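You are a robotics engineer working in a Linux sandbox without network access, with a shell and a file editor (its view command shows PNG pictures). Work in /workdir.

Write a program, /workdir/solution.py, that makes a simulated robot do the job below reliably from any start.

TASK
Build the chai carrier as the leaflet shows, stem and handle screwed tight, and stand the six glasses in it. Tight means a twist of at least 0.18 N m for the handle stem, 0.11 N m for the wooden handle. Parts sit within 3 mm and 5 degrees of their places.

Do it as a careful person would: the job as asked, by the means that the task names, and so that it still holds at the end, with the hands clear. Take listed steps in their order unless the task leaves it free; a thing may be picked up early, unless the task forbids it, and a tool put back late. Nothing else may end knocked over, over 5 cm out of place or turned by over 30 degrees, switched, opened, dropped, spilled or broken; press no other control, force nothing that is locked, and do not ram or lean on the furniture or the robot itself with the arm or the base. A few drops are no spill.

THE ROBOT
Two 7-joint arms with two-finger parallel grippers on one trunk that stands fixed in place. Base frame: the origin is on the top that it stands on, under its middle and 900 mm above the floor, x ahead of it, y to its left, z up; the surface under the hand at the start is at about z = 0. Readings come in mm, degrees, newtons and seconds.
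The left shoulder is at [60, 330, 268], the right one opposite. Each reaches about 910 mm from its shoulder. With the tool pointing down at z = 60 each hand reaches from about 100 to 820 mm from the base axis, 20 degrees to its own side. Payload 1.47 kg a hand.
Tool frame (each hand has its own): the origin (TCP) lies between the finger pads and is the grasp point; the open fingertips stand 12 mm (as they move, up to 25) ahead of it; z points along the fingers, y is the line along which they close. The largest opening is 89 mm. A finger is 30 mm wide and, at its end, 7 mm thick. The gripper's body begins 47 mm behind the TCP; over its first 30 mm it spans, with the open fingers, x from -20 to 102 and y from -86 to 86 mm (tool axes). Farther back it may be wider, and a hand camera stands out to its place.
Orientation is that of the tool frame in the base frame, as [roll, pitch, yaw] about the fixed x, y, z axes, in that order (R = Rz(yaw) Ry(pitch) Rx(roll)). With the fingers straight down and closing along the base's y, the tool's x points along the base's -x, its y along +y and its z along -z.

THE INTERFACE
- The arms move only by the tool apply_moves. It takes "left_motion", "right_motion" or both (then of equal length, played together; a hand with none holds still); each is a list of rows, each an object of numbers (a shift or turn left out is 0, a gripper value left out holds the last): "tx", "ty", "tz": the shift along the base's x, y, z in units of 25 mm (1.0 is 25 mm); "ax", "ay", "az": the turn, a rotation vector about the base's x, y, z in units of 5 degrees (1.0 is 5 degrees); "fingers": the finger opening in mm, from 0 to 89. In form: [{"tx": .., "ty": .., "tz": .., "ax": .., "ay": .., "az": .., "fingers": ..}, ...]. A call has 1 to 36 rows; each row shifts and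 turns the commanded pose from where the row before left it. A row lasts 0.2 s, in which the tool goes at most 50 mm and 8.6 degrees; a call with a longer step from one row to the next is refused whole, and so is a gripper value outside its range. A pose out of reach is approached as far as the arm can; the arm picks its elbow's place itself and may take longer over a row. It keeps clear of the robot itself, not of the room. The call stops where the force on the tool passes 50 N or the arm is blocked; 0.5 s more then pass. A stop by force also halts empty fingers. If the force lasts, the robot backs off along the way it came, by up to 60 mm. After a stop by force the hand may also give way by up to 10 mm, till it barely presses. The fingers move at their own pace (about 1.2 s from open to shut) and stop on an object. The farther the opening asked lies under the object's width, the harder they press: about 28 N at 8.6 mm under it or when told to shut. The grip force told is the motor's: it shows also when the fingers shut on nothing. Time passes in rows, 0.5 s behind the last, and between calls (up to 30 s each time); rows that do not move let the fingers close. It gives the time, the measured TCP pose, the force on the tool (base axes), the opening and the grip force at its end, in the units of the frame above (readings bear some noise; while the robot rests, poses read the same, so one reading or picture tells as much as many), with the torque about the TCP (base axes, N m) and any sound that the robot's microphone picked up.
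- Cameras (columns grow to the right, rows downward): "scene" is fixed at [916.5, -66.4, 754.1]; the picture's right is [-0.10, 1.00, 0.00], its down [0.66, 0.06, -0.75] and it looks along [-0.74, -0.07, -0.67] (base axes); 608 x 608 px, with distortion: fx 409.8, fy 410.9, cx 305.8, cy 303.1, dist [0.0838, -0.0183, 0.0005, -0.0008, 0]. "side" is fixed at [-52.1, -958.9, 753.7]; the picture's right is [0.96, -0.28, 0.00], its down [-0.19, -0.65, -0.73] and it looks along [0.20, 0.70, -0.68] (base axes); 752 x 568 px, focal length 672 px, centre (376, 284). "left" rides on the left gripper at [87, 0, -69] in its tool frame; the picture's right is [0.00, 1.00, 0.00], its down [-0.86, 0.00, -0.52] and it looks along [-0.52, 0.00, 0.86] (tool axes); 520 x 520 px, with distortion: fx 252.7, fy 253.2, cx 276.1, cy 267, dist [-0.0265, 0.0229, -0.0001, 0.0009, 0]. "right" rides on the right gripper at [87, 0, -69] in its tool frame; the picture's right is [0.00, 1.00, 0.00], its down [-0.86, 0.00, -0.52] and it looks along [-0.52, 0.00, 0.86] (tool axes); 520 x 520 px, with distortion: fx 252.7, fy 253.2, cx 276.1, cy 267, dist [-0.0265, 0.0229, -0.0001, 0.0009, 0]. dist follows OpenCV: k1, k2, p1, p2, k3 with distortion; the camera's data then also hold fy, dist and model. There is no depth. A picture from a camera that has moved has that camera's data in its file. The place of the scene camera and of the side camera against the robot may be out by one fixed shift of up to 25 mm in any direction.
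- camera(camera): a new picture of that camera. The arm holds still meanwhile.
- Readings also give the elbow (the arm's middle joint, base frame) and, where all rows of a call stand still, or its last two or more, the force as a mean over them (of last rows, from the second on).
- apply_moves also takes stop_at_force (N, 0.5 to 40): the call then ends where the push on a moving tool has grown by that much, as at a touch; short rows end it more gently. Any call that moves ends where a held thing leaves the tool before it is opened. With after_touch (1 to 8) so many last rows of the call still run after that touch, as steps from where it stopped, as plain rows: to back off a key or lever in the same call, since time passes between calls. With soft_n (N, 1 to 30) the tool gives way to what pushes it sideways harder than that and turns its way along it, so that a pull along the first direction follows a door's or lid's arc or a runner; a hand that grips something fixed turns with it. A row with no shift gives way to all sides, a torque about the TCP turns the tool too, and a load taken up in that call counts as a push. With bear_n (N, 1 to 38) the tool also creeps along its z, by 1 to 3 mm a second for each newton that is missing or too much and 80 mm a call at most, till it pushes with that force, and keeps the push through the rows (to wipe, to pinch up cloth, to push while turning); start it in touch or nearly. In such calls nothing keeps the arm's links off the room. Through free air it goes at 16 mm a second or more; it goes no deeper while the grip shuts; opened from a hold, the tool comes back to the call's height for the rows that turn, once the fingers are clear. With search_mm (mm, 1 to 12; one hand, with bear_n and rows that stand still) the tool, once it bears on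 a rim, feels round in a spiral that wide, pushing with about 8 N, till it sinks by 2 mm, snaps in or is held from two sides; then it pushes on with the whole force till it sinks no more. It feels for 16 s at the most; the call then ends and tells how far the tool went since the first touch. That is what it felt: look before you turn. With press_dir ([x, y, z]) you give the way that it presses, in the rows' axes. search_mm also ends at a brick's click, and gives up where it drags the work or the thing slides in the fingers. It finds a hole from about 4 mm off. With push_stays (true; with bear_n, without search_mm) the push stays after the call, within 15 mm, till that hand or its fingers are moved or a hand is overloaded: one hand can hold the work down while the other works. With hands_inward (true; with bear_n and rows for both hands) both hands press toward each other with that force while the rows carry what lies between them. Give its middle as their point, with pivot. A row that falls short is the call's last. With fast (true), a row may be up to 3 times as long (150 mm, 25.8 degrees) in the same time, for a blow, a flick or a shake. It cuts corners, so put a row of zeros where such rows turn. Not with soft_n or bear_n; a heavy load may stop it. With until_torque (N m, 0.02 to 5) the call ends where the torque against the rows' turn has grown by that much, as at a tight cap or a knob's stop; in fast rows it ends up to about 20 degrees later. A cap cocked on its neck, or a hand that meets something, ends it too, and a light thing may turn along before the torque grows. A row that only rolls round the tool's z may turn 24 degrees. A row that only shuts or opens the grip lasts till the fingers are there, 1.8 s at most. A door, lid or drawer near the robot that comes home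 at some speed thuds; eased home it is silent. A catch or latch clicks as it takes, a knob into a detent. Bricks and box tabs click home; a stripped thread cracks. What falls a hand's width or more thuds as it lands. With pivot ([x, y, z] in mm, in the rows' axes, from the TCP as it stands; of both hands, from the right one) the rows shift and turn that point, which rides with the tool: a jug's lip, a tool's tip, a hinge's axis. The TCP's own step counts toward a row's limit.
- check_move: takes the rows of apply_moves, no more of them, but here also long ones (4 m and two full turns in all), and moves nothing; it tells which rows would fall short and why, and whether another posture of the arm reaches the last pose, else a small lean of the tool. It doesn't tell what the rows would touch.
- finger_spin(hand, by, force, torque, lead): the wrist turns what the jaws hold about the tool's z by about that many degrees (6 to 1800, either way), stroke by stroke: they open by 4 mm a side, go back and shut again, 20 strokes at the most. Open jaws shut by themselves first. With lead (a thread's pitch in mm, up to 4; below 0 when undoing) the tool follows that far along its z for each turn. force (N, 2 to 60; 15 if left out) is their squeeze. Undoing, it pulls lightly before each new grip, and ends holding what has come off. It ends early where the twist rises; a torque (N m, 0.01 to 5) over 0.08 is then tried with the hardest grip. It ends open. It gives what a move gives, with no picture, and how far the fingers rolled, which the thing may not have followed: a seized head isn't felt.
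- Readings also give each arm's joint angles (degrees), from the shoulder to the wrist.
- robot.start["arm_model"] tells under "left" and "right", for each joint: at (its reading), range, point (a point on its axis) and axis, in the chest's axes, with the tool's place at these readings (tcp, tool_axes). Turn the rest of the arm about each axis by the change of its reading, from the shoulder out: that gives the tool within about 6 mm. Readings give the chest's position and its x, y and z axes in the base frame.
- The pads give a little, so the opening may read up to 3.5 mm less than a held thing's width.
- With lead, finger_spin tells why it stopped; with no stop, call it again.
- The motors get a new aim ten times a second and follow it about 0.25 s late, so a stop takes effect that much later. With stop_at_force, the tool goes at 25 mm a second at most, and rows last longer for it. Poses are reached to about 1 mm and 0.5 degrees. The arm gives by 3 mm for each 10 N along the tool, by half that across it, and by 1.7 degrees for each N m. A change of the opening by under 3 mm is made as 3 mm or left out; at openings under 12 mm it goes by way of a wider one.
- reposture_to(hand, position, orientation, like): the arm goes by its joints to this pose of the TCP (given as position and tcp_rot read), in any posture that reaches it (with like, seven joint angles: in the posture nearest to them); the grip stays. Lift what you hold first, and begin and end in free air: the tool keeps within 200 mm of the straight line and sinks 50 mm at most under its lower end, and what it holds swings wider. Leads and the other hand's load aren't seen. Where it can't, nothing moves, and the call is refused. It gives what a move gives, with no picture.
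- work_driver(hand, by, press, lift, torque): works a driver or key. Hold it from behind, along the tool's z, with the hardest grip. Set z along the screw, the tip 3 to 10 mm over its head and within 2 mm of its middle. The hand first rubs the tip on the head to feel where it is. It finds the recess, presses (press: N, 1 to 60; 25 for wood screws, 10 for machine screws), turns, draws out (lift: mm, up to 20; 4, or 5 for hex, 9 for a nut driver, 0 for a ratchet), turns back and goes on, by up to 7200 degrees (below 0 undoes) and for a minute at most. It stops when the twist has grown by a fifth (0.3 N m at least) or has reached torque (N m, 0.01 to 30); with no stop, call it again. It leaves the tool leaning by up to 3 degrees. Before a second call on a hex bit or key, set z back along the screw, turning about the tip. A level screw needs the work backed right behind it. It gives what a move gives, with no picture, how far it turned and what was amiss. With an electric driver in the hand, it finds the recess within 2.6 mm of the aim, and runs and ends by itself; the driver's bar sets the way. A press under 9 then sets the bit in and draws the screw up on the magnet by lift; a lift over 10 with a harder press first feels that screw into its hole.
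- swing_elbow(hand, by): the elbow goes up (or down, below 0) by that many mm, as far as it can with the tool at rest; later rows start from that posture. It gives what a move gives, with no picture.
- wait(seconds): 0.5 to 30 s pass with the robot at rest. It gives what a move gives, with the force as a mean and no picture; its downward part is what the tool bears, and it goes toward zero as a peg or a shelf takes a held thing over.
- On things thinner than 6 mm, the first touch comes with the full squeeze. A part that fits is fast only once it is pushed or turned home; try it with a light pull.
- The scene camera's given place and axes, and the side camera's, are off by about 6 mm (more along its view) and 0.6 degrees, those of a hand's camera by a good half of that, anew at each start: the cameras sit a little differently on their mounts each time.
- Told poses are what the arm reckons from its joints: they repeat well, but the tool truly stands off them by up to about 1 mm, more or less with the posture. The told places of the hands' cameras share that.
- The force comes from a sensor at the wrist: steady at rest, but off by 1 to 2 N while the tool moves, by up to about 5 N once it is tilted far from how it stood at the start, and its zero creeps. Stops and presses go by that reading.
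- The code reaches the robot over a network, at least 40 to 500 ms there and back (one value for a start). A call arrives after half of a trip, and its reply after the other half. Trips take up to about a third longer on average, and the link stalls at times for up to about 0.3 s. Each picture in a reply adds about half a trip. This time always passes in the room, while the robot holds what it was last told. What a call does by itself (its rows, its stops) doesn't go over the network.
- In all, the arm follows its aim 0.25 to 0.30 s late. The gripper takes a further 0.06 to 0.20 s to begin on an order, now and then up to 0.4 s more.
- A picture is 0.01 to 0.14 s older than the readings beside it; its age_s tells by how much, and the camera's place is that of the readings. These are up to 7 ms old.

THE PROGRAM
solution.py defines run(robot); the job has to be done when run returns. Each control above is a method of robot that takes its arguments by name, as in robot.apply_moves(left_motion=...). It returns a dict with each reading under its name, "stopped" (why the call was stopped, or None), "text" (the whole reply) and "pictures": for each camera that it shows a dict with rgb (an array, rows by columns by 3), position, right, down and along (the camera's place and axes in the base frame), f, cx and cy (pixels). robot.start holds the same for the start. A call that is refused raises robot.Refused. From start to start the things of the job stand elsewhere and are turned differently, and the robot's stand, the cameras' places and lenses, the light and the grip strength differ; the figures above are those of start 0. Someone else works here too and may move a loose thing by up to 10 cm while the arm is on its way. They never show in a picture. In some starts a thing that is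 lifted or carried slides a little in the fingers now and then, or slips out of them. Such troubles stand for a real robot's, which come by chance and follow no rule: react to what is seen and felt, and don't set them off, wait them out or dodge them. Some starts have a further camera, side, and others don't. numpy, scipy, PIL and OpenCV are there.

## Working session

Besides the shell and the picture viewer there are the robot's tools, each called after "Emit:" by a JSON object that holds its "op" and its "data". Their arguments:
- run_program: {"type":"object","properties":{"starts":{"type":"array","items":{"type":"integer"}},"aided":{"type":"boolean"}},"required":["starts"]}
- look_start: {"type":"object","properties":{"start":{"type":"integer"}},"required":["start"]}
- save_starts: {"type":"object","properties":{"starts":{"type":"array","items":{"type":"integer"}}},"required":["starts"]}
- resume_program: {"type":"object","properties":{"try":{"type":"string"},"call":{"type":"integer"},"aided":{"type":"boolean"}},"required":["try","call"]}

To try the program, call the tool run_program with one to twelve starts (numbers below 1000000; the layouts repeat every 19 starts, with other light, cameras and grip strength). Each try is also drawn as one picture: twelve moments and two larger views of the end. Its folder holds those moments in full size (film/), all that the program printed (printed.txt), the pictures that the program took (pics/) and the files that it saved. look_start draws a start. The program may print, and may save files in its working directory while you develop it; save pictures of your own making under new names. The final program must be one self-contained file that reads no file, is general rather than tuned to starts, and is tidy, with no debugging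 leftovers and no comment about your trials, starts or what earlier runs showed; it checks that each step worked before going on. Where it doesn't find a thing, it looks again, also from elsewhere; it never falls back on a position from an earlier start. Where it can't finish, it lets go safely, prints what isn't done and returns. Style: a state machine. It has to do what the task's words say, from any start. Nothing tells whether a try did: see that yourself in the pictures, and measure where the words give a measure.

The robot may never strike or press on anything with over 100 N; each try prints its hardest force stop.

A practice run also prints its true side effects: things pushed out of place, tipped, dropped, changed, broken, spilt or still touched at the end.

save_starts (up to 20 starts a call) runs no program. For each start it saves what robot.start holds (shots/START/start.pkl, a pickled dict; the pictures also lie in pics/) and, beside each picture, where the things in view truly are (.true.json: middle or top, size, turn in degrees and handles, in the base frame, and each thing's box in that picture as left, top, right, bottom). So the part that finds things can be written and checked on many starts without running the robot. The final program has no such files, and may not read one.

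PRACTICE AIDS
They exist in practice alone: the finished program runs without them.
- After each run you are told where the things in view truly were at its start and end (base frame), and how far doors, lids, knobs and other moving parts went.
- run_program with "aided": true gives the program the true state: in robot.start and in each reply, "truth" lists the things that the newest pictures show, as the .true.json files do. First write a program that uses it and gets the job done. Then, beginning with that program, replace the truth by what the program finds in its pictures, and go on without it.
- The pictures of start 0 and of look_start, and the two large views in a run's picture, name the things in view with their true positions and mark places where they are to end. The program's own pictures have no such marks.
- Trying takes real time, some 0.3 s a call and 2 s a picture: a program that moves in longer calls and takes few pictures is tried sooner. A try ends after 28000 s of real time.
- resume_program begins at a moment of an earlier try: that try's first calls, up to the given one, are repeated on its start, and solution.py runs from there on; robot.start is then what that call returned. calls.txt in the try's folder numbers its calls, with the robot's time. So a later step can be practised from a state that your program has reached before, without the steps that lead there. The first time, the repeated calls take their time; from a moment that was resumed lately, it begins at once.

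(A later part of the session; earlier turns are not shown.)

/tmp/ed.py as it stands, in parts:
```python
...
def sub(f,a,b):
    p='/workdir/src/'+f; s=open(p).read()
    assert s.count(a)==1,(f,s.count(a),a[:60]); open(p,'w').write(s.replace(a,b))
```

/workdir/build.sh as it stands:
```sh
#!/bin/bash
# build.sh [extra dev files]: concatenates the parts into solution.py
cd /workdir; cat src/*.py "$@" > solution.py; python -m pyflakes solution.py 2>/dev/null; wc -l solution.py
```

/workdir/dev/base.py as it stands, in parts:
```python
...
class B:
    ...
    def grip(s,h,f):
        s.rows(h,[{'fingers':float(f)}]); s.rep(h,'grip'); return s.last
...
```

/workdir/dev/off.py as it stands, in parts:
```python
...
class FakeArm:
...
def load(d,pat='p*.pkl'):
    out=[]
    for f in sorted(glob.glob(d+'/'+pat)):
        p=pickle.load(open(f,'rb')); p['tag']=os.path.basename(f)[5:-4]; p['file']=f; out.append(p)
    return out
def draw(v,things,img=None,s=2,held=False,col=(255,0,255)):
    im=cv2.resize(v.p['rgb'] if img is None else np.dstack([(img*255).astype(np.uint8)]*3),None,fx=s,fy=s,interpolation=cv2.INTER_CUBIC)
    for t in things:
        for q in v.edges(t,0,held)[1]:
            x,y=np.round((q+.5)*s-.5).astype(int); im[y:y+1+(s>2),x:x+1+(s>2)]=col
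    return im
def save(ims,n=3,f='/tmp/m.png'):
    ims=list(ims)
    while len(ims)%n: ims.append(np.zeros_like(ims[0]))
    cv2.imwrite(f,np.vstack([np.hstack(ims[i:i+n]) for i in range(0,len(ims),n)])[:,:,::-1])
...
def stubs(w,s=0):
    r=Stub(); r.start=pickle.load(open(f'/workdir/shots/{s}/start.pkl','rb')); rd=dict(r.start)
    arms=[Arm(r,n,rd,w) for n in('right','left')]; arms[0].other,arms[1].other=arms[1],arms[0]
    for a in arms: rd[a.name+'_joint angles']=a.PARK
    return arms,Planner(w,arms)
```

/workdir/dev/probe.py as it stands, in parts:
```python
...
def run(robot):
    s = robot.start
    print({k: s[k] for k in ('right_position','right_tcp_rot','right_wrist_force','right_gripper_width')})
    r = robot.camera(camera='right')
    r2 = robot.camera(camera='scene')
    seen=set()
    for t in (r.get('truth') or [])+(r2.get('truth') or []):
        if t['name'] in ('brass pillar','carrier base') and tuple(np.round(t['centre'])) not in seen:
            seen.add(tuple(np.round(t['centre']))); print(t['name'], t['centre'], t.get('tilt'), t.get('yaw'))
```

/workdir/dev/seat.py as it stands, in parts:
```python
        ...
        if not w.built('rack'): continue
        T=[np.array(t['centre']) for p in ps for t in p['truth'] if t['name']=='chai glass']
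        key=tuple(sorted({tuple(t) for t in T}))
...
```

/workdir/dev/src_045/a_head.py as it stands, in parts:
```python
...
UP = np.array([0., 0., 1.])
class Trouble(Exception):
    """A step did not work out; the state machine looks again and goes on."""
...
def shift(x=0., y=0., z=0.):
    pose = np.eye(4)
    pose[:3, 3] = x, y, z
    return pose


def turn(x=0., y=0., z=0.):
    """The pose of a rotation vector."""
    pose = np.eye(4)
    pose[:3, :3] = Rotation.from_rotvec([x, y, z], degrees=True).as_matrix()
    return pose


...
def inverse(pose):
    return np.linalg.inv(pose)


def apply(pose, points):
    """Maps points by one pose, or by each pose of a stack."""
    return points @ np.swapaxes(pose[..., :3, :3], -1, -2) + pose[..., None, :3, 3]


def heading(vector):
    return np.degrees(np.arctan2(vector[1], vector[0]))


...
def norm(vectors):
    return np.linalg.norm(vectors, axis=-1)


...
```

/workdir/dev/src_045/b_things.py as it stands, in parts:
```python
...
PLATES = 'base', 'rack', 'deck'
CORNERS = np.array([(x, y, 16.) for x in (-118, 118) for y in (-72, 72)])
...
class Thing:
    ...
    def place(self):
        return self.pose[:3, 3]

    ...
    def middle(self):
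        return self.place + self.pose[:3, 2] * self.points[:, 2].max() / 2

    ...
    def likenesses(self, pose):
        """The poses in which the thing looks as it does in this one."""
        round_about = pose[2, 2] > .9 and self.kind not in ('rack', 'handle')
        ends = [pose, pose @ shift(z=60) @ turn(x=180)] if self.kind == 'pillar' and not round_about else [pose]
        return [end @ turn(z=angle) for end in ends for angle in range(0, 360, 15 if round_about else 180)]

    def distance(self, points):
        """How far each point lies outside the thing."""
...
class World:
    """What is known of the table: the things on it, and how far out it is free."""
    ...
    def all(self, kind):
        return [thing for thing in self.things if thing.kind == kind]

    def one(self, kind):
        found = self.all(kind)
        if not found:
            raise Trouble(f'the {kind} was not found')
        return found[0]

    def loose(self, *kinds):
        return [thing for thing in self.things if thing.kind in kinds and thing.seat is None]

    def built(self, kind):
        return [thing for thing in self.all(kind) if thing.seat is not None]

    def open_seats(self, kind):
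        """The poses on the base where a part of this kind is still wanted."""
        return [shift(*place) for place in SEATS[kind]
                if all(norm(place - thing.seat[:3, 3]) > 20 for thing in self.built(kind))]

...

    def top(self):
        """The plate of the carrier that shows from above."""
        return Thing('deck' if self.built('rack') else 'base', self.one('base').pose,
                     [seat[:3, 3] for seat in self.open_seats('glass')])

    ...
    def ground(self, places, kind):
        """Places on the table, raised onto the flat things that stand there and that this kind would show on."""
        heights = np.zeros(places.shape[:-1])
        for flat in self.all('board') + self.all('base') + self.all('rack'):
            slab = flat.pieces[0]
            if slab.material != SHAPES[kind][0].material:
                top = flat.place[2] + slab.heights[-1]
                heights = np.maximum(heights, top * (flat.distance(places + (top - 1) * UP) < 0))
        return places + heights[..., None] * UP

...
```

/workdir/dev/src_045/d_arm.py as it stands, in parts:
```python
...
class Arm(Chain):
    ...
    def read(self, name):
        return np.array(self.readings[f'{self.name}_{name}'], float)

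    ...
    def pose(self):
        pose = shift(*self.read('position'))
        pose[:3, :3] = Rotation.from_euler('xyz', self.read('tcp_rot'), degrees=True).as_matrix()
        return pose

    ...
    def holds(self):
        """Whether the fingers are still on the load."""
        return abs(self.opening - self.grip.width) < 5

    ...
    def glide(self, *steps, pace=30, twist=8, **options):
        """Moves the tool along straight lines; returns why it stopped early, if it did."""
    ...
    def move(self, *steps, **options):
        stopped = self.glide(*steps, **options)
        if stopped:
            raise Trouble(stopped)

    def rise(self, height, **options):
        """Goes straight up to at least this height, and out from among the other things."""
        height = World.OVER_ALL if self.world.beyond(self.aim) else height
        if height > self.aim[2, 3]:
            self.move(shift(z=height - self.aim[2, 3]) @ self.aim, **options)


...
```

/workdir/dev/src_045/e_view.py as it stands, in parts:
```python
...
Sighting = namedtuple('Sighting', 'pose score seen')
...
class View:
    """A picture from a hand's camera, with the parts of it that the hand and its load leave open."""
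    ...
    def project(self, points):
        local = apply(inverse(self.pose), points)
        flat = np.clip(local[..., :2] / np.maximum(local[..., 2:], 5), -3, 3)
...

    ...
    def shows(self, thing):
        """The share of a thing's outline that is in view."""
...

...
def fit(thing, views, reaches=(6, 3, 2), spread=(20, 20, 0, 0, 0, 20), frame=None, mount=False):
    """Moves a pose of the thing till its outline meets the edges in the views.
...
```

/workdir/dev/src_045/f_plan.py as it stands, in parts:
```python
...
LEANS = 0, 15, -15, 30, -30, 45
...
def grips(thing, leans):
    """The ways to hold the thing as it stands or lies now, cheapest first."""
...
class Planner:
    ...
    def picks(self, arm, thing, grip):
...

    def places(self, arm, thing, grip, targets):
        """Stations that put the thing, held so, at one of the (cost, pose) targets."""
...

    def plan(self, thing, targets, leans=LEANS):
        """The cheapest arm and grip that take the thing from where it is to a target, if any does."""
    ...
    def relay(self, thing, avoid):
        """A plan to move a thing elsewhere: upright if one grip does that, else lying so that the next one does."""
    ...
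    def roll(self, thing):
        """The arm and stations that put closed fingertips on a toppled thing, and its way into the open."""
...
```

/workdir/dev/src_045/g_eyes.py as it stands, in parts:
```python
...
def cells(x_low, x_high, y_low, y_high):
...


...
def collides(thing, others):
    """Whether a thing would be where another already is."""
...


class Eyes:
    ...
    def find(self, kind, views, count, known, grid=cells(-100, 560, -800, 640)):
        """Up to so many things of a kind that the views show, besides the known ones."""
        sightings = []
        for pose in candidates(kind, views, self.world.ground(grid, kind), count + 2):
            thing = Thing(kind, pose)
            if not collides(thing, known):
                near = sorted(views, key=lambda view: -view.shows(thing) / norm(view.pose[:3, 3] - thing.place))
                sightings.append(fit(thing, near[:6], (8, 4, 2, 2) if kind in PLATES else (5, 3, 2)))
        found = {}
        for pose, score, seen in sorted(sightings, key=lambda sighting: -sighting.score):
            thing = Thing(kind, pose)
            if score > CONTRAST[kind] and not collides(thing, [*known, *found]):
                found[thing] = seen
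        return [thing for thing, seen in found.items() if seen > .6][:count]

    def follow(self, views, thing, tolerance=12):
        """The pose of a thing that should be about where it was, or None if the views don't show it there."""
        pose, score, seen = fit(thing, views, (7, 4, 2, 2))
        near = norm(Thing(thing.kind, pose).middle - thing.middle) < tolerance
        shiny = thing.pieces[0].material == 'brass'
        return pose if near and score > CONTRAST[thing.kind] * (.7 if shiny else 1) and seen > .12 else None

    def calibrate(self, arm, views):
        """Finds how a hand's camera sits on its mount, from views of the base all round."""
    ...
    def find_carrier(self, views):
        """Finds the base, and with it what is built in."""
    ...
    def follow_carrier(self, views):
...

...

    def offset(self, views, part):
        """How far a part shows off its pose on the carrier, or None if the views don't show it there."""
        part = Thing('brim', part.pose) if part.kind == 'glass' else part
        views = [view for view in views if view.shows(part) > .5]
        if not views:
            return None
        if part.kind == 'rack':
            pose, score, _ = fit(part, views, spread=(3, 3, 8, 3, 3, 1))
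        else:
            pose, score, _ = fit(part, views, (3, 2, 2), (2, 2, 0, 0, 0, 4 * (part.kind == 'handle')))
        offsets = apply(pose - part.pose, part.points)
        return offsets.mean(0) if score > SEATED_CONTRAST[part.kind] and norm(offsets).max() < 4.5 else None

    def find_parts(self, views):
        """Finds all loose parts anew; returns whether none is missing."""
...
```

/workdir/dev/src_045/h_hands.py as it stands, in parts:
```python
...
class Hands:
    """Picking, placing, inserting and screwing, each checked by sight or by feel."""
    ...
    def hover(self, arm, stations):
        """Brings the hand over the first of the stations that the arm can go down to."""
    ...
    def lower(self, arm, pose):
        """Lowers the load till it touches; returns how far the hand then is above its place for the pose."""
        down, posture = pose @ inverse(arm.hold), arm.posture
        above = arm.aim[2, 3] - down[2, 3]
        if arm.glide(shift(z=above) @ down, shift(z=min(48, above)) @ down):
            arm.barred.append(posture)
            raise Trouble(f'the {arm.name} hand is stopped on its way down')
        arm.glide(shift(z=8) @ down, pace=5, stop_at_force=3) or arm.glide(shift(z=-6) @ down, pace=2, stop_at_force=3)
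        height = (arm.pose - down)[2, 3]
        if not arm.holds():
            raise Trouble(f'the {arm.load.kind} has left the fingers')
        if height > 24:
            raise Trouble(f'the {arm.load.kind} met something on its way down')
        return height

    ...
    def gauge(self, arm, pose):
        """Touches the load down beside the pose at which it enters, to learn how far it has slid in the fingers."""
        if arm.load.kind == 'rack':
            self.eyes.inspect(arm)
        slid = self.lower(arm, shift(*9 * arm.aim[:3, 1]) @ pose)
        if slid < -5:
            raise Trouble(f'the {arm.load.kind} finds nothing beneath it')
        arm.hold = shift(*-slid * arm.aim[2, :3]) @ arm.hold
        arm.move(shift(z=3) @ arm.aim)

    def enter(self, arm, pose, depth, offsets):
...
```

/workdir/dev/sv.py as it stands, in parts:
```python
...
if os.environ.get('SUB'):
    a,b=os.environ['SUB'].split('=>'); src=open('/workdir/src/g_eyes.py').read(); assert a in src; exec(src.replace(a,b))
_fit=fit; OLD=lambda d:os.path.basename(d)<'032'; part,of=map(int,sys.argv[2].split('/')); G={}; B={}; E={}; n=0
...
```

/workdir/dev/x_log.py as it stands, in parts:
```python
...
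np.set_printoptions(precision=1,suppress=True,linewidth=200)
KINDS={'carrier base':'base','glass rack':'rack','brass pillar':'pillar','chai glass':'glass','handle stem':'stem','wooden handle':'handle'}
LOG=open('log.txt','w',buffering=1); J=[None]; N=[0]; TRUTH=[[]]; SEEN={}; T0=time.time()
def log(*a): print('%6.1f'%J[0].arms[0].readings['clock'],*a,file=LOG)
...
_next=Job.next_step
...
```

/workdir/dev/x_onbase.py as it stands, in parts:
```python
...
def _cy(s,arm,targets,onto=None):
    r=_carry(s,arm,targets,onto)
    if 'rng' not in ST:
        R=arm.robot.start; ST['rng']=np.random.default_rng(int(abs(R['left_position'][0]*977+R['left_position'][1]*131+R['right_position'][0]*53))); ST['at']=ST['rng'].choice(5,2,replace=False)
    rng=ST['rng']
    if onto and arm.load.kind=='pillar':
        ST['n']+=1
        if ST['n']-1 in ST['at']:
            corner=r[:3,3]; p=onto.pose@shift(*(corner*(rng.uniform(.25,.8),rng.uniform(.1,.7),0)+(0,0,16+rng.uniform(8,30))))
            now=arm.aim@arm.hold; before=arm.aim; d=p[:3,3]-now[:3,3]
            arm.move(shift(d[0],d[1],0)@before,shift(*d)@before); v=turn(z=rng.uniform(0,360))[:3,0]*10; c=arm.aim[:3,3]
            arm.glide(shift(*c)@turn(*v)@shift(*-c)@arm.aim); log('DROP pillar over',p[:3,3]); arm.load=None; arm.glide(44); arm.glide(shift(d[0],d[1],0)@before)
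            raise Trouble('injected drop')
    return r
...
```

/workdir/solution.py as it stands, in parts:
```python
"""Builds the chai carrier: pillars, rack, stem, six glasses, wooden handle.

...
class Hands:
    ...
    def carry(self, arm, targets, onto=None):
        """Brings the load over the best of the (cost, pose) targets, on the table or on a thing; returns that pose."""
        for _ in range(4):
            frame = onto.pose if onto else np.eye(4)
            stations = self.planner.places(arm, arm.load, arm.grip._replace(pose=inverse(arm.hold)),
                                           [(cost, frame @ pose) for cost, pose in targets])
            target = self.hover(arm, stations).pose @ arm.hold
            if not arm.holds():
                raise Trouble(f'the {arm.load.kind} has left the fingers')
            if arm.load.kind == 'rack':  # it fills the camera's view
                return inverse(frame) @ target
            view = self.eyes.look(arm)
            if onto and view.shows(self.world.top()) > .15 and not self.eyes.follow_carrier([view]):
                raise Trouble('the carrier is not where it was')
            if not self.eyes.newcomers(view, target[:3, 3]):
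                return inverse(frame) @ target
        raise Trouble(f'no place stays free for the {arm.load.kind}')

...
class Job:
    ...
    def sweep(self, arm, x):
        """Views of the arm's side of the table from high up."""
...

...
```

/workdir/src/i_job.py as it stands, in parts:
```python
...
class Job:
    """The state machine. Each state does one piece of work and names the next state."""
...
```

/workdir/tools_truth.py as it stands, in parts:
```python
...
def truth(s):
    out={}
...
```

```bash
cd /workdir; export OMP_NUM_THREADS=1 OPENBLAS_NUM_THREADS=1; cat > dev/raw.py <<'EOF'
# views from the png+json pictures of an unlogged run; boot() repeats the first survey
exec(open('/workdir/dev/off.py').read())
import json
from PIL import Image
CAM=shift(87,0,-69); CAM[:3,:3]=Rotation.from_matrix(np.c_[(0,1,0),(-.857,0,-.515),(-.515,0,.857)]).as_matrix()
def rawview(run,n,arms,w=28):
    f=glob.glob(f'/workdir/runs/{run}/pics/{n:03d}_*.json')[0]; p=json.load(open(f)); p['rgb']=np.array(Image.open(f[:-4]+'png').convert('RGB'))
    c=shift(*p['position']); c[:3,:3]=Rotation.from_matrix(np.c_[p['right'],p['down'],p['along']]).as_matrix()
    a=arms[os.path.basename(f)[4:-5]]; a.pose=c@inverse(CAM); a.opening=w; v=View(p,a); v.p=p; return v
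def boot(run):
    arms={n:FakeArm(n) for n in('right','left')}; arms['right'].trunk=[Thing('mast',shift())]+[Thing('column',shift(60,s*330)) for s in(-1,1)]
    ns=sorted({int(os.path.basename(f)[:3]) for f in glob.glob(f'/workdir/runs/{run}/pics/*.png')})[1:13]
    vs=[rawview(run,n,arms,89) for n in ns]; w=World(); e=Eyes(None,w,list(arms.values()))
    e.find_carrier(vs[:3]); e.calibrate(arms['left'],vs[:6]); e.calibrate(arms['right'],vs); print('parts',e.find_parts(vs))
    return w,e,arms
EOF
cat > /tmp/a.py <<'EOF'
exec(open('/workdir/dev/raw.py').read())
run='045_start412'; w,e,arms=boot(run)
base=w.one('base'); w.move(base,shift(210,-92)@turn(z=-75))
for ns in (245,),(248,250,252):
    vs=[rawview(run,n,arms) for n in ns]; print(ns,e.follow_carrier(vs))
    for c in CORNERS:
        part=Thing('pillar',base.pose@shift(*c-10*UP)); us=[v for v in vs if v.shows(part)>.5]
        if not us: continue
        s=fit(part,us,(3,2,2),(2,2,0,0,0,0)); x,y,_=part.place; t0=time.time()
        got=e.find('pillar',us,1,[],cells(x-60,x+60,y-60,y+60))
        print(part.place,'up %.2f'%s.score,[(g.middle,g.upright,round(fit(g,us,()).score,2)) for g in got],'%.1fs'%(time.time()-t0))
EOF
python /tmp/a.py
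```

```text
parts True
(245,) True
[ 172.6 -225.7    6. ] up 0.26 [(array([ 179.7, -218.6,   23. ]), np.False_, np.float64(0.64))] 0.1s
(248, 250, 252) True
[110.6   1.8   6. ] up 0.49 [(array([110. ,   1.6,  36. ]), np.True_, np.float64(0.49))] 0.1s
[249.7  39.3   6. ] up 0.37 [(array([249.6,  39.3,  36. ]), np.True_, np.float64(0.37))] 0.1s
[ 172. -226.    6.] up 0.27 [(array([ 179.3, -218.6,   23. ]), np.False_, np.float64(0.73))] 0.2s
[ 311.  -188.6    6. ] up 0.34 [(array([ 311.4, -188.5,   36. ]), np.True_, np.float64(0.34))] 0.1s
```

```bash
cd /workdir; export OMP_NUM_THREADS=1 OPENBLAS_NUM_THREADS=1; cat > /tmp/a.py <<'EOF'
exec(open('/workdir/dev/raw.py').read())
run='045_start414'; w,e,arms=boot(run)
print([(t.kind,t.middle.round()) for t in w.things if t.kind in('board','pillar','handle','base','rack')],w.edge)
vs=[rawview(run,n,arms) for n in (204,208,211,217,220,223)]
e.find_carrier(vs); print(e.find_parts(vs))
for t in w.things:
    if t.kind=='pillar': print(t.middle,t.upright,t.seat is not None,t.pose[:3,2].round(2),fit(t,vs,()).score)
ims=[]
t=w.loose('pillar')[0]
for v in vs[3:]:
    x,y=v.project(t.middle[None])[0].astype(int); im=draw(v,[t],s=4); x=np.clip(x,60,460); y=np.clip(y,60,460); ims.append(im[4*y-240:4*y+240,4*x-240:4*x+240])
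save(ims)
for t in w.loose('pillar'):
    s=fit(t,vs[3:],(5,3,2,2),(20,20,8,20,20,20)); u=Thing('pillar',s.pose); print(u.middle,u.pose[:3,2].round(2).tolist(),s.score)
EOF
python /tmp/a.py
```

```text
parts True
[('base', array([ 255., -115.,   39.])), ('rack', array([ 210., -418.,   23.])), ('handle', array([ 429., -452.,   32.])), ('pillar', array([ 430., -400.,   36.])), ('pillar', array([ 430., -360.,   36.])), ('pillar', array([ 430., -320.,   36.])), ('pillar', array([ 429., -281.,   36.])), ('board', array([ 429., -452.,    8.])), ('board', array([ 430., -400.,    8.])), ('board', array([ 430., -360.,    8.])), ('board', array([ 430., -320.,    8.])), ('board', array([ 429., -281.,    8.]))] 454.8334356678047
True
[ 339.3 -223.3   36. ] True True [0. 0. 1.] 0.44583752778214525
[311.4  11.   36. ] True True [0. 0. 1.] 0.5292139712371005
[168.4  -6.   36. ] True True [0. 0. 1.] 0.5320264939624494
[ 403.7 -327.9    7. ] False False [ 1.  -0.1  0. ] 0.37459501412130525
[ 397.2 -322.5   17.6] [0.84, 0.16, 0.51] 0.5604397800382704
```

View /tmp/m.png

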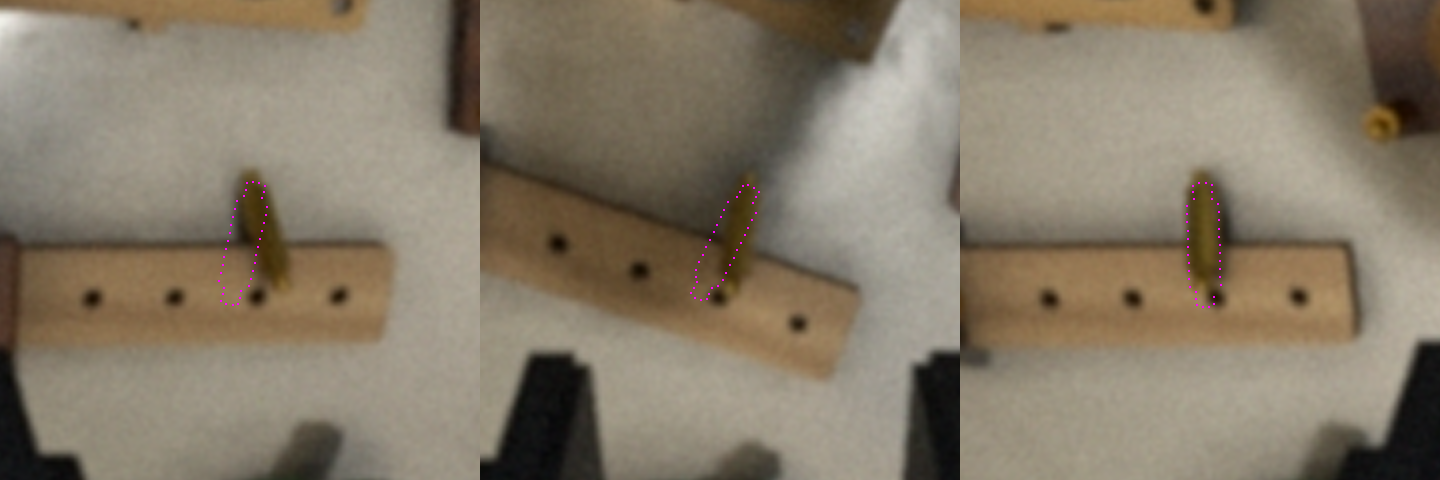

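```bash
cd /workdir/runs; python - <<'EOF'
import glob,re,pickle,os
K={'glass rack':'rack','brass pillar':'pillar','chai glass':'glass','handle stem':'stem','wooden handle':'handle'}
rows=[]
for f in sorted(glob.glob('0[2-4]*/log.txt')):
    d=os.path.dirname(f); L=open(f).read().split('\n')
    if 'injected' in ''.join(L) or 'Injected' in open(d+'/solution.py').read(): continue
    cur=None; ps=None
    for l in L:
        m=re.search(r' grasp (\w+)(\[.*?\])',l)
        if m: cur=m.groups()
        if 'TROUBLE' in l and ('left the' in l or 'no longer' in l or 'leaves' in l or 'slipped' in l) and cur:
            t=float(l[:6]); ps=ps or [pickle.load(open(g,'rb')) for g in sorted(glob.glob(d+'/p*sweep.pkl'))]
            after=[p for p in ps if p['clock']>t][:6]
            T={(tuple(x['centre']),x['tilt']) for p in after for x in p['truth'] or [] if K.get(x['name'])==cur[0]}
            odd=[(c,a) for c,a in T if a>3 or cur[0] in('stem','handle','rack')]
            rows.append((cur[0],d,cur[1],odd,bool(T)))
for r in sorted(rows): print(r[0],r[1],r[2].replace(' ',''),[(tuple(int(v) for v in c),a) for c,a in r[3]] if r[4] else '?')
EOF
```

```text
glass 023_start9 [406.236.42.] ?
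glass 026_start95 [397.264.42.] [((438, 189, 25), 85)]
glass 026_start98 [108.137.42.] [((187, 169, 25), 85)]
glass 035_start192 [217.155.42.] [((135, 178, 25), 85)]
glass 035_start208 [369.222.42.] [((320, 277, 25), 85)]
glass 036_start208 [247.285.42.] [((217, 206, 25), 85)]
handle 035_start193 [429.-351.32.] [((362, -427, 12), 93)]
handle 035_start193 [302.234.11.] [((86, 247, 12), 93)]
handle 035_start208 [430.-453.32.] ?
handle 044_start261 [430.-450.32.] [((357, -519, 12), 93)]
pillar 023_start9 [430.-419.36.] []
pillar 030_start115 [430.-180.36.] [((527, -165, 7), 90)]
pillar 035_start200 [380.-551.36.] []
pillar 036_start209 [429.-499.36.] []
pillar 039_start401 [379.-430.36.] []
pillar 044_start254 [430.-419.36.] []
rack 036_start217 [225.-536.23.] [((226, -540, 23), 0)]
stem 026_start104 [214.-114.13.] [((217, -118, 13), 90)]
stem 035_start193 [110.-90.13.] [((111, -87, 13), 90)]
stem 035_start208 [245.75.13.] [((248, 71, 13), 90)]
stem 036_start220 [206.130.13.] [((155, 76, 13), 90)]
```

```bash
cd /workdir; cat dev/x_odd.py; cat dev/x_onbase.py; cat dev/tr.sh; cat dev/layouts.py | head -20
```

```text
_fp=Eyes.find_parts
def _f(s,views):
    r=_fp(s,views); T={}
    for f in range(N[0]-len(views),N[0]):
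        try:
            for t in pickle.load(open(f'p{f:03d}_sweep.pkl','rb'))['truth'] or []:
                if t['name'] in KINDS: T[t['name'],tuple(t['centre'])]=t
        except OSError: pass
    for t in T.values():
        k=KINDS[t['name']]; m=[x for x in s.world.all(k)]; d=min([norm(x.middle-t['centre']) for x in m]+[999])
        if d>4.5 or 4<t['tilt']<83 or t['tilt']>93 or k in('handle','rack') and t['tilt']>3: log('  ODD',k,t['centre'],'yaw',t['yaw'],'tilt',t['tilt'],'miss %.0f'%d,'pic',N[0]-1)
    return r
Eyes.find_parts=_f
# ---- fault injection: lets pillars fall onto the base
_carry=Hands.carry; ST={'n':0}
def _cy(s,arm,targets,onto=None):
    r=_carry(s,arm,targets,onto)
    if 'rng' not in ST:
        R=arm.robot.start; ST['rng']=np.random.default_rng(int(abs(R['left_position'][0]*977+R['left_position'][1]*131+R['right_position'][0]*53))); ST['at']=ST['rng'].choice(5,2,replace=False)
    rng=ST['rng']
    if onto and arm.load.kind=='pillar':
        ST['n']+=1
        if ST['n']-1 in ST['at']:
            corner=r[:3,3]; p=onto.pose@shift(*(corner*(rng.uniform(.25,.8),rng.uniform(.1,.7),0)+(0,0,16+rng.uniform(8,30))))
            now=arm.aim@arm.hold; before=arm.aim; d=p[:3,3]-now[:3,3]
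            arm.move(shift(d[0],d[1],0)@before,shift(*d)@before); v=turn(z=rng.uniform(0,360))[:3,0]*10; c=arm.aim[:3,3]
            arm.glide(shift(*c)@turn(*v)@shift(*-c)@arm.aim); log('DROP pillar over',p[:3,3]); arm.load=None; arm.glide(44); arm.glide(shift(d[0],d[1],0)@before)
            raise Trouble('injected drop')
    return r
Hands.carry=_cy
def _n(s):
    if s.arms[0].readings['clock']>1300 or s.world.built('rack'): return None
    return _next(s)
Job.next_step=_n
#!/bin/bash
# tr.sh RUN: the events of each start
for d in $(ls -d /workdir/runs/$1_* | sort -V); do echo "== $(basename $d)"; grep "RESULT\|TROUBLE\|NEWCOMER\|EVENT\|END\|ORACLE\|SLID\|PECKS\|MISSED\|screwed\|set_aside\|roll_out\|DROP\|retake\|ODD\|slide_base\|put_back\|parts False" $d/log.txt | cut -c1-${2:-150}; echo "   refusals: $(grep -c REFUSED $d/log.txt)"; done
import sys; sys.path.insert(0,'/workdir')
from tools_truth import truth
import numpy as np, cv2
W=np.full((4*360,5*440,3),255,np.uint8)
for s in range(19):
    im=np.full((360,440,3),255,np.uint8)
    k=0.34
    P=lambda x,y:(int(190-y*k),int(300-x*k))
    for y in(330,-330): cv2.circle(im,P(60,y),int(63*k),(0,0,0),2)
    cv2.circle(im,P(0,0),3,(0,0,0),-1)
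    for t in truth(s):
        c=np.array(t['centre'][:2]); n=t['name']
        if 'size' not in t: continue
        a=np.radians(t['yaw']); u=np.array([np.cos(a),np.sin(a)]); v=np.array([-u[1],u[0]])
        sx,sy=t['size'][:2]
        if n=='chai glass': cv2.circle(im,P(*c),int(29*k),(0,160,0),2); continue
        if n=='handle stem':
            cv2.arrowedLine(im,P(*(c-45*u)),P(*(c+45*u)),(0,160,255),3); continue
        col={'carrier base':(0,0,160),'glass rack':(0,120,200),'leaflet':(120,120,120)}.get(n,(200,0,0))
        pts=np.array([P(*(c+i*u*sx/2+j*v*sy/2)) for i,j in[(1,1),(1,-1),(-1,-1),(-1,1)]])
```

```bash
cd /workdir; export OMP_NUM_THREADS=1 OPENBLAS_NUM_THREADS=1; cat > /tmp/e1.py <<'EOF'
exec(open('/tmp/ed.py').read())
sub('h_hands.py','''        arm.glide(shift(z=8) @ down, pace=5, stop_at_force=3) or arm.glide(shift(z=-6) @ down, pace=2, stop_at_force=3)
''','''        if above < 24 or not arm.glide(shift(z=24) @ down, pace=5, stop_at_force=3):
            arm.glide(shift(z=-6) @ down, pace=2, stop_at_force=3)
''')
sub('h_hands.py','''        slid = self.lower(arm, shift(*9 * arm.aim[:3, 1]) @ pose)
        if slid < -5:
            raise Trouble(f'the {arm.load.kind} finds nothing beneath it')
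        arm.hold = shift(*-slid * arm.aim[2, :3]) @ arm.hold
        arm.move(shift(z=3) @ arm.aim)
''','''        beside = 9 * arm.aim[:3, 1]
        inward = beside @ (self.world.one('base').place - pose[:3, 3]) > 0
        slid = self.lower(arm, shift(*beside if inward else -beside) @ pose)
        if slid < -5:
            raise Trouble(f'the {arm.load.kind} finds nothing beneath it')
        if slid > 8 and arm.load.kind == 'pillar':  # in the fingertips alone it would swing aside at each touch
            arm.move(arm.grip.opening, shift(z=-slid) @ arm.aim, 0, pace=8)
            if not arm.holds():
                raise Trouble('the fingers have lost the pillar')
        else:
            arm.hold = shift(*-slid * arm.aim[2, :3]) @ arm.hold
        arm.move(shift(z=3) @ arm.aim)
''')
sub('b_things.py','''    def top(self):
''','''    def flats(self):
        return self.all('board') + self.all('base') + self.all('rack')

    def top(self):
''')
sub('b_things.py',"for flat in self.all('board') + self.all('base') + self.all('rack'):\n            slab","for flat in self.flats():\n            slab")
sub('g_eyes.py','''            thing = Thing(kind, pose)
            if not collides(thing, known):
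                near = sorted(views, key=lambda view: -view.shows(thing) / norm(view.pose[:3, 3] - thing.place))
                sightings.append(fit(thing, near[:6], (8, 4, 2, 2) if kind in PLATES else (5, 3, 2)))
''','''            thing = Thing(kind, pose)
            near = sorted(views, key=lambda view: -view.shows(thing) / norm(view.pose[:3, 3] - thing.place))[:6]
            if not collides(thing, known):
                sightings.append(fit(thing, near, (8, 4, 2, 2) if kind in PLATES else (5, 3, 2)))
            if len(near) > 1 and abs(pose[2, 2]) < .5:
                sightings += self.propped(thing, near)
''')
sub('g_eyes.py','''    def follow(self, views, thing, tolerance=12):
''','''    def propped(self, thing, views):
        """A sighting of a toppled thing with one end up on the edge of something flat, as a list of one or none."""
        if not any(abs(flat.distance(thing.middle)) < 40 for flat in self.world.flats()):
            return []
        pose, score, seen = fit(thing, views, (5, 3, 2, 2), (20, 20, 8, 20, 20, 20))
        on_table = abs(apply(pose, thing.points)[:, 2].min()) < 5
        return [Sighting(pose, score - .08, seen)] if on_table and .1 < abs(pose[2, 2]) < .8 else []

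    def follow(self, views, thing, tolerance=12):
''')
sub('g_eyes.py','''        if not views:
            return None
        if part.kind == 'rack':
''','''        if not views or part.kind == 'pillar' and self.lies_across(views, part.place + 17 * UP):
            return None
        if part.kind == 'rack':
''')
sub('g_eyes.py','''    def offset(self, views, part):
''','''    def lies_across(self, views, place):
        """Whether a pillar lies over a place, where it can pass for one that stands."""
        found = self.find('pillar', views, 1, [], cells(place[0] - 48, place[0] + 48, place[1] - 48, place[1] + 48))
        return any(not pillar.upright and pillar.distance(place) < 8 for pillar in found)

    def offset(self, views, part):
''')
EOF
python /tmp/e1.py; cat > /tmp/a.py <<'EOF'
exec(open('/workdir/dev/raw.py').read())
run='045_start414'; w,e,arms=boot(run)
for ns in (204,208,211,217,220,223),(229,233,237,242,245,249),(254,259,262,267,270,274),(124,129,132,138,141,145):
    vs=[rawview(run,n,arms) for n in ns]; t0=time.time()
    e.find_carrier(vs); print(e.find_parts(vs),'%.1fs'%(time.time()-t0))
    for t in w.things:
        if t.kind=='pillar' and t.seat is None: print(t.middle,t.upright,t.pose[:3,2].round(2).tolist(),round(fit(t,vs,()).score,2))
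    if ns[0]==204:
        ar,pl=stubs(w); t=w.loose('pillar')[0]; base=w.one('base')
        tg=[(0,base.pose@p) for s in w.open_seats('pillar') for p in t.likenesses(s)]
        p=pl.plan(t,tg); print(p and (p.cost,p.arm.name,p.grip.cost,p.picks[0].pose))
EOF
python /tmp/a.py
```

```text
parts True
True 6.4s
[ 394.6 -322.9   15.8] False [0.81, 0.17, 0.56] 0.6
None
True 5.2s
[ 401.  -321.8   19. ] False [0.85, 0.14, 0.51] 0.54
True 5.1s
[ 400.  -321.9   18.4] False [0.85, 0.16, 0.5] 0.56
True 5.5s
[ 428.8 -401.4   36. ] True [0.0, 0.0, 1.0] 0.63
```

```bash
cd /workdir; export OMP_NUM_THREADS=1 OPENBLAS_NUM_THREADS=1; cat > /tmp/a.py <<'EOF'
exec(open('/workdir/dev/raw.py').read())
run='045_start414'; w,e,arms=boot(run)
vs=[rawview(run,n,arms) for n in (204,208,211,217,220,223)]
e.find_carrier(vs); e.find_parts(vs)
ar,pl=stubs(w); t=w.loose('pillar')[0]; base=w.one('base')
tg=[(0,base.pose@p) for s in w.open_seats('pillar') for p in t.likenesses(s)]
print(len(tg),tg[0][1][:3,3],'gap to board',min(b.distance(apply(t.pose,np.arange(60)[:,None]*UP)).min() for b in w.all('board')))
for g in grips(t,LEANS):
    lean=np.degrees(np.arctan2(g.pose[0,2],-g.pose[2,2]))
    print('%.0f lean %.0f'%(g.cost,lean),g.pose[:3,3],[(len(pl.picks(a,t,g)),len(pl.places(a,t,g,tg))) for a in ar])
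p=pl.relay(t,()); print('relay',p and (p.cost,p.arm.name,p.grip.cost))
try: r=pl.roll(t); print('roll',r[0].name,r[1][0].cost,r[2])
except Trouble as x: print(x)
EOF
python /tmp/a.py
```

```text
parts True
24 [ 196.3 -240.3    6. ] gap to board 5.658125815240984
0 lean 45 [-24.1   0.   47.2] [(0, 10), (0, 9)]
0 lean 30 [-21.4   0.   58. ] [(0, 11), (0, 9)]
8 lean 60 [-24.9   0.   40.4] [(0, 0), (0, 0)]
8 lean -60 [24.9  0.  40.4] [(0, 8), (0, 4)]
15 lean -75 [23.6  0.  35.7] [(0, 0), (0, 0)]
15 lean 75 [-23.6   0.   35.7] [(0, 0), (0, 0)]
22 lean -90 [20.5  0.  33. ] [(0, 0), (0, 0)]
22 lean 90 [-20.5   0.   33. ] [(0, 0), (0, 0)]
30 lean 90 [-20.5   0.   30. ] [(0, 0), (0, 0)]
30 lean -90 [20.5  0.  30. ] [(0, 0), (0, 0)]
32 lean -110 [24.3  0.  29. ] [(0, 0), (0, 0)]
32 lean 110 [-24.3   0.   29. ] [(0, 0), (0, 0)]
35 lean 90 [-20.5   0.   21. ] [(0, 0), (0, 0)]
35 lean -90 [20.5  0.  21. ] [(0, 0), (0, 0)]
40 lean 125 [-24.8   0.   23.6] [(0, 0), (0, 0)]
45 lean 120 [-24.9   0.   22.6] [(0, 0), (0, 0)]
45 lean -120 [24.9  0.  22.6] [(0, 0), (0, 0)]
50 lean 120 [-24.9   0.   13.6] [(0, 0), (0, 0)]
50 lean -120 [24.9  0.  13.6] [(0, 0), (0, 0)]
relay False
roll right 10.793503831100471 [-0.2 -0.8  0.5]
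```

```bash
cd /workdir; export OMP_NUM_THREADS=1 OPENBLAS_NUM_THREADS=1; cat > /tmp/e1.py <<'EOF'
exec(open('/tmp/ed.py').read())
sub('g_eyes.py','''        on_table = abs(apply(pose, thing.points)[:, 2].min()) < 5
        return [Sighting(pose, score - .08, seen)] if on_table and .1 < abs(pose[2, 2]) < .8 else []
''','''        if thing.kind != 'handle':  # the others are round
            pose = pose @ turn(z=heading(pose[2]))
        on_table = abs(apply(pose, thing.points)[:, 2].min()) < 5
        return [Sighting(pose, score - .08, seen)] if on_table and .6 < pose[2, 0] < .985 else []
''')
EOF
python /tmp/e1.py; python /tmp/a.py
```

```text
parts True
24 [ 196.3 -240.3    6. ] gap to board 5.6581258152409815
0 lean 45 [-24.1   0.   47.2] [(0, 10), (0, 9)]
0 lean 30 [-21.4   0.   58. ] [(0, 11), (0, 9)]
8 lean 60 [-24.9   0.   40.4] [(1, 0), (0, 0)]
8 lean -60 [24.9  0.  40.4] [(1, 8), (0, 4)]
15 lean -75 [23.6  0.  35.7] [(1, 0), (0, 0)]
15 lean 75 [-23.6   0.   35.7] [(2, 0), (0, 0)]
22 lean -90 [20.5  0.  33. ] [(0, 0), (0, 0)]
22 lean 90 [-20.5   0.   33. ] [(0, 0), (0, 0)]
30 lean 90 [-20.5   0.   30. ] [(1, 0), (0, 0)]
30 lean -90 [20.5  0.  30. ] [(1, 0), (0, 0)]
32 lean -110 [24.3  0.  29. ] [(0, 0), (0, 0)]
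32 lean 110 [-24.3   0.   29. ] [(0, 0), (0, 0)]
35 lean 90 [-20.5   0.   21. ] [(0, 0), (0, 0)]
35 lean -90 [20.5  0.  21. ] [(0, 0), (0, 0)]
40 lean 125 [-24.8   0.   23.6] [(0, 0), (0, 0)]
45 lean 120 [-24.9   0.   22.6] [(0, 0), (0, 0)]
45 lean -120 [24.9  0.  22.6] [(0, 0), (0, 0)]
50 lean 120 [-24.9   0.   13.6] [(1, 0), (0, 0)]
50 lean -120 [24.9  0.  13.6] [(1, 0), (0, 0)]
relay (np.float64(134.0625496136145), 'right', 7.5)
roll right -6.0766399120685115 [-0.2  1.   0. ]
```

```bash
cd /workdir; cat > dev/x_prop.py <<'EOF'
# ---- fault injection: props pillars on edges, lets others slide in a leaning grip
ST={'n':0,'slide':0}
def _rng(arm):
    if 'rng' not in ST:
        R=arm.robot.start; ST['rng']=np.random.default_rng(int(abs(R['left_position'][0]*977+R['left_position'][1]*131+R['right_position'][0]*53))); ST['todo']=list(ST['rng'].permutation(['board','base','slide','slide']))
    return ST['rng']
_plan=Planner.plan
def _pl(s,thing,targets,leans=LEANS):
    rng=_rng(s.arms[0]); ST['now']=None
    if thing.kind=='pillar' and thing.upright and thing.place[2]<9 and ST['todo']:
        ST['now']=ST['todo'].pop()
        if ST['now']=='slide': return _plan(s,thing,targets,(rng.choice([30,-30,30,15]),)) or _plan(s,thing,targets,leans)
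        return _plan(s,thing,targets,(0,)) or _plan(s,thing,targets,leans)
    return _plan(s,thing,targets,leans)
Planner.plan=_pl
_appr=Hands.approach
def _ap(s,arm,thing,stations,short=0):
    pose=_appr(s,arm,thing,stations,short)
    if thing.kind=='pillar' and ST.get('now')=='slide':
        d=ST['rng'].uniform(9,20); log('DROP: slide %.0f'%d,'lean %.0f'%np.degrees(np.arccos(-pose[2,2]))); arm.move(shift(z=d)@arm.aim); pose=shift(z=d)@pose; ST['now']=None
    return pose
Hands.approach=_ap
_pick=Hands.pick
def _pk(s,thing,plan):
    mode=ST.get('now'); _pick(s,thing,plan); arm=plan.arm; rng=ST['rng']
    if thing.kind=='pillar' and mode in('board','base'):
        base=s.world.one('base'); ST['now']=None
        for _ in range(30):
            if mode=='board': edge=thing.place*(1,1,0)+(-24,rng.uniform(-30,30),0); n=0
            else:
                k=rng.integers(4); n=heading(base.pose[:,0])+90*k+180; u=rng.uniform(-.7,.7); edge=apply(base.pose@turn(z=90*k),np.array([[(130,84)[k%2],u*(84,130)[k%2],0]]))[0]
            a=n+rng.uniform(-40,40); foot=shift(*edge)@turn(z=a)@shift(-rng.uniform(18,36),0,1.5)@turn(y=14)
            st=s.planner.places(arm,thing,arm.grip,[(0,foot),(0,foot@turn(z=180))])
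            if st and st[0].cost<60: break
        else: return
        st=s.hover(arm,st); s.lower(arm,st.pose@arm.hold); log('DROP pillar against',mode,foot[:3,3]); arm.load=None; arm.glide(30); arm.glide(30,30,30); arm.rise(200)
        raise Trouble('injected drop')
Hands.pick=_pk
def _n(s):
    if s.arms[0].readings['clock']>1300 or s.world.built('rack'): return None
    return _next(s)
Job.next_step=_n
EOF
./build.sh dev/x_log.py dev/x_odd.py dev/x_prop.py; python -c "import solution" && rm -f log.txt moves.txt
```

```text
1893 solution.py
```

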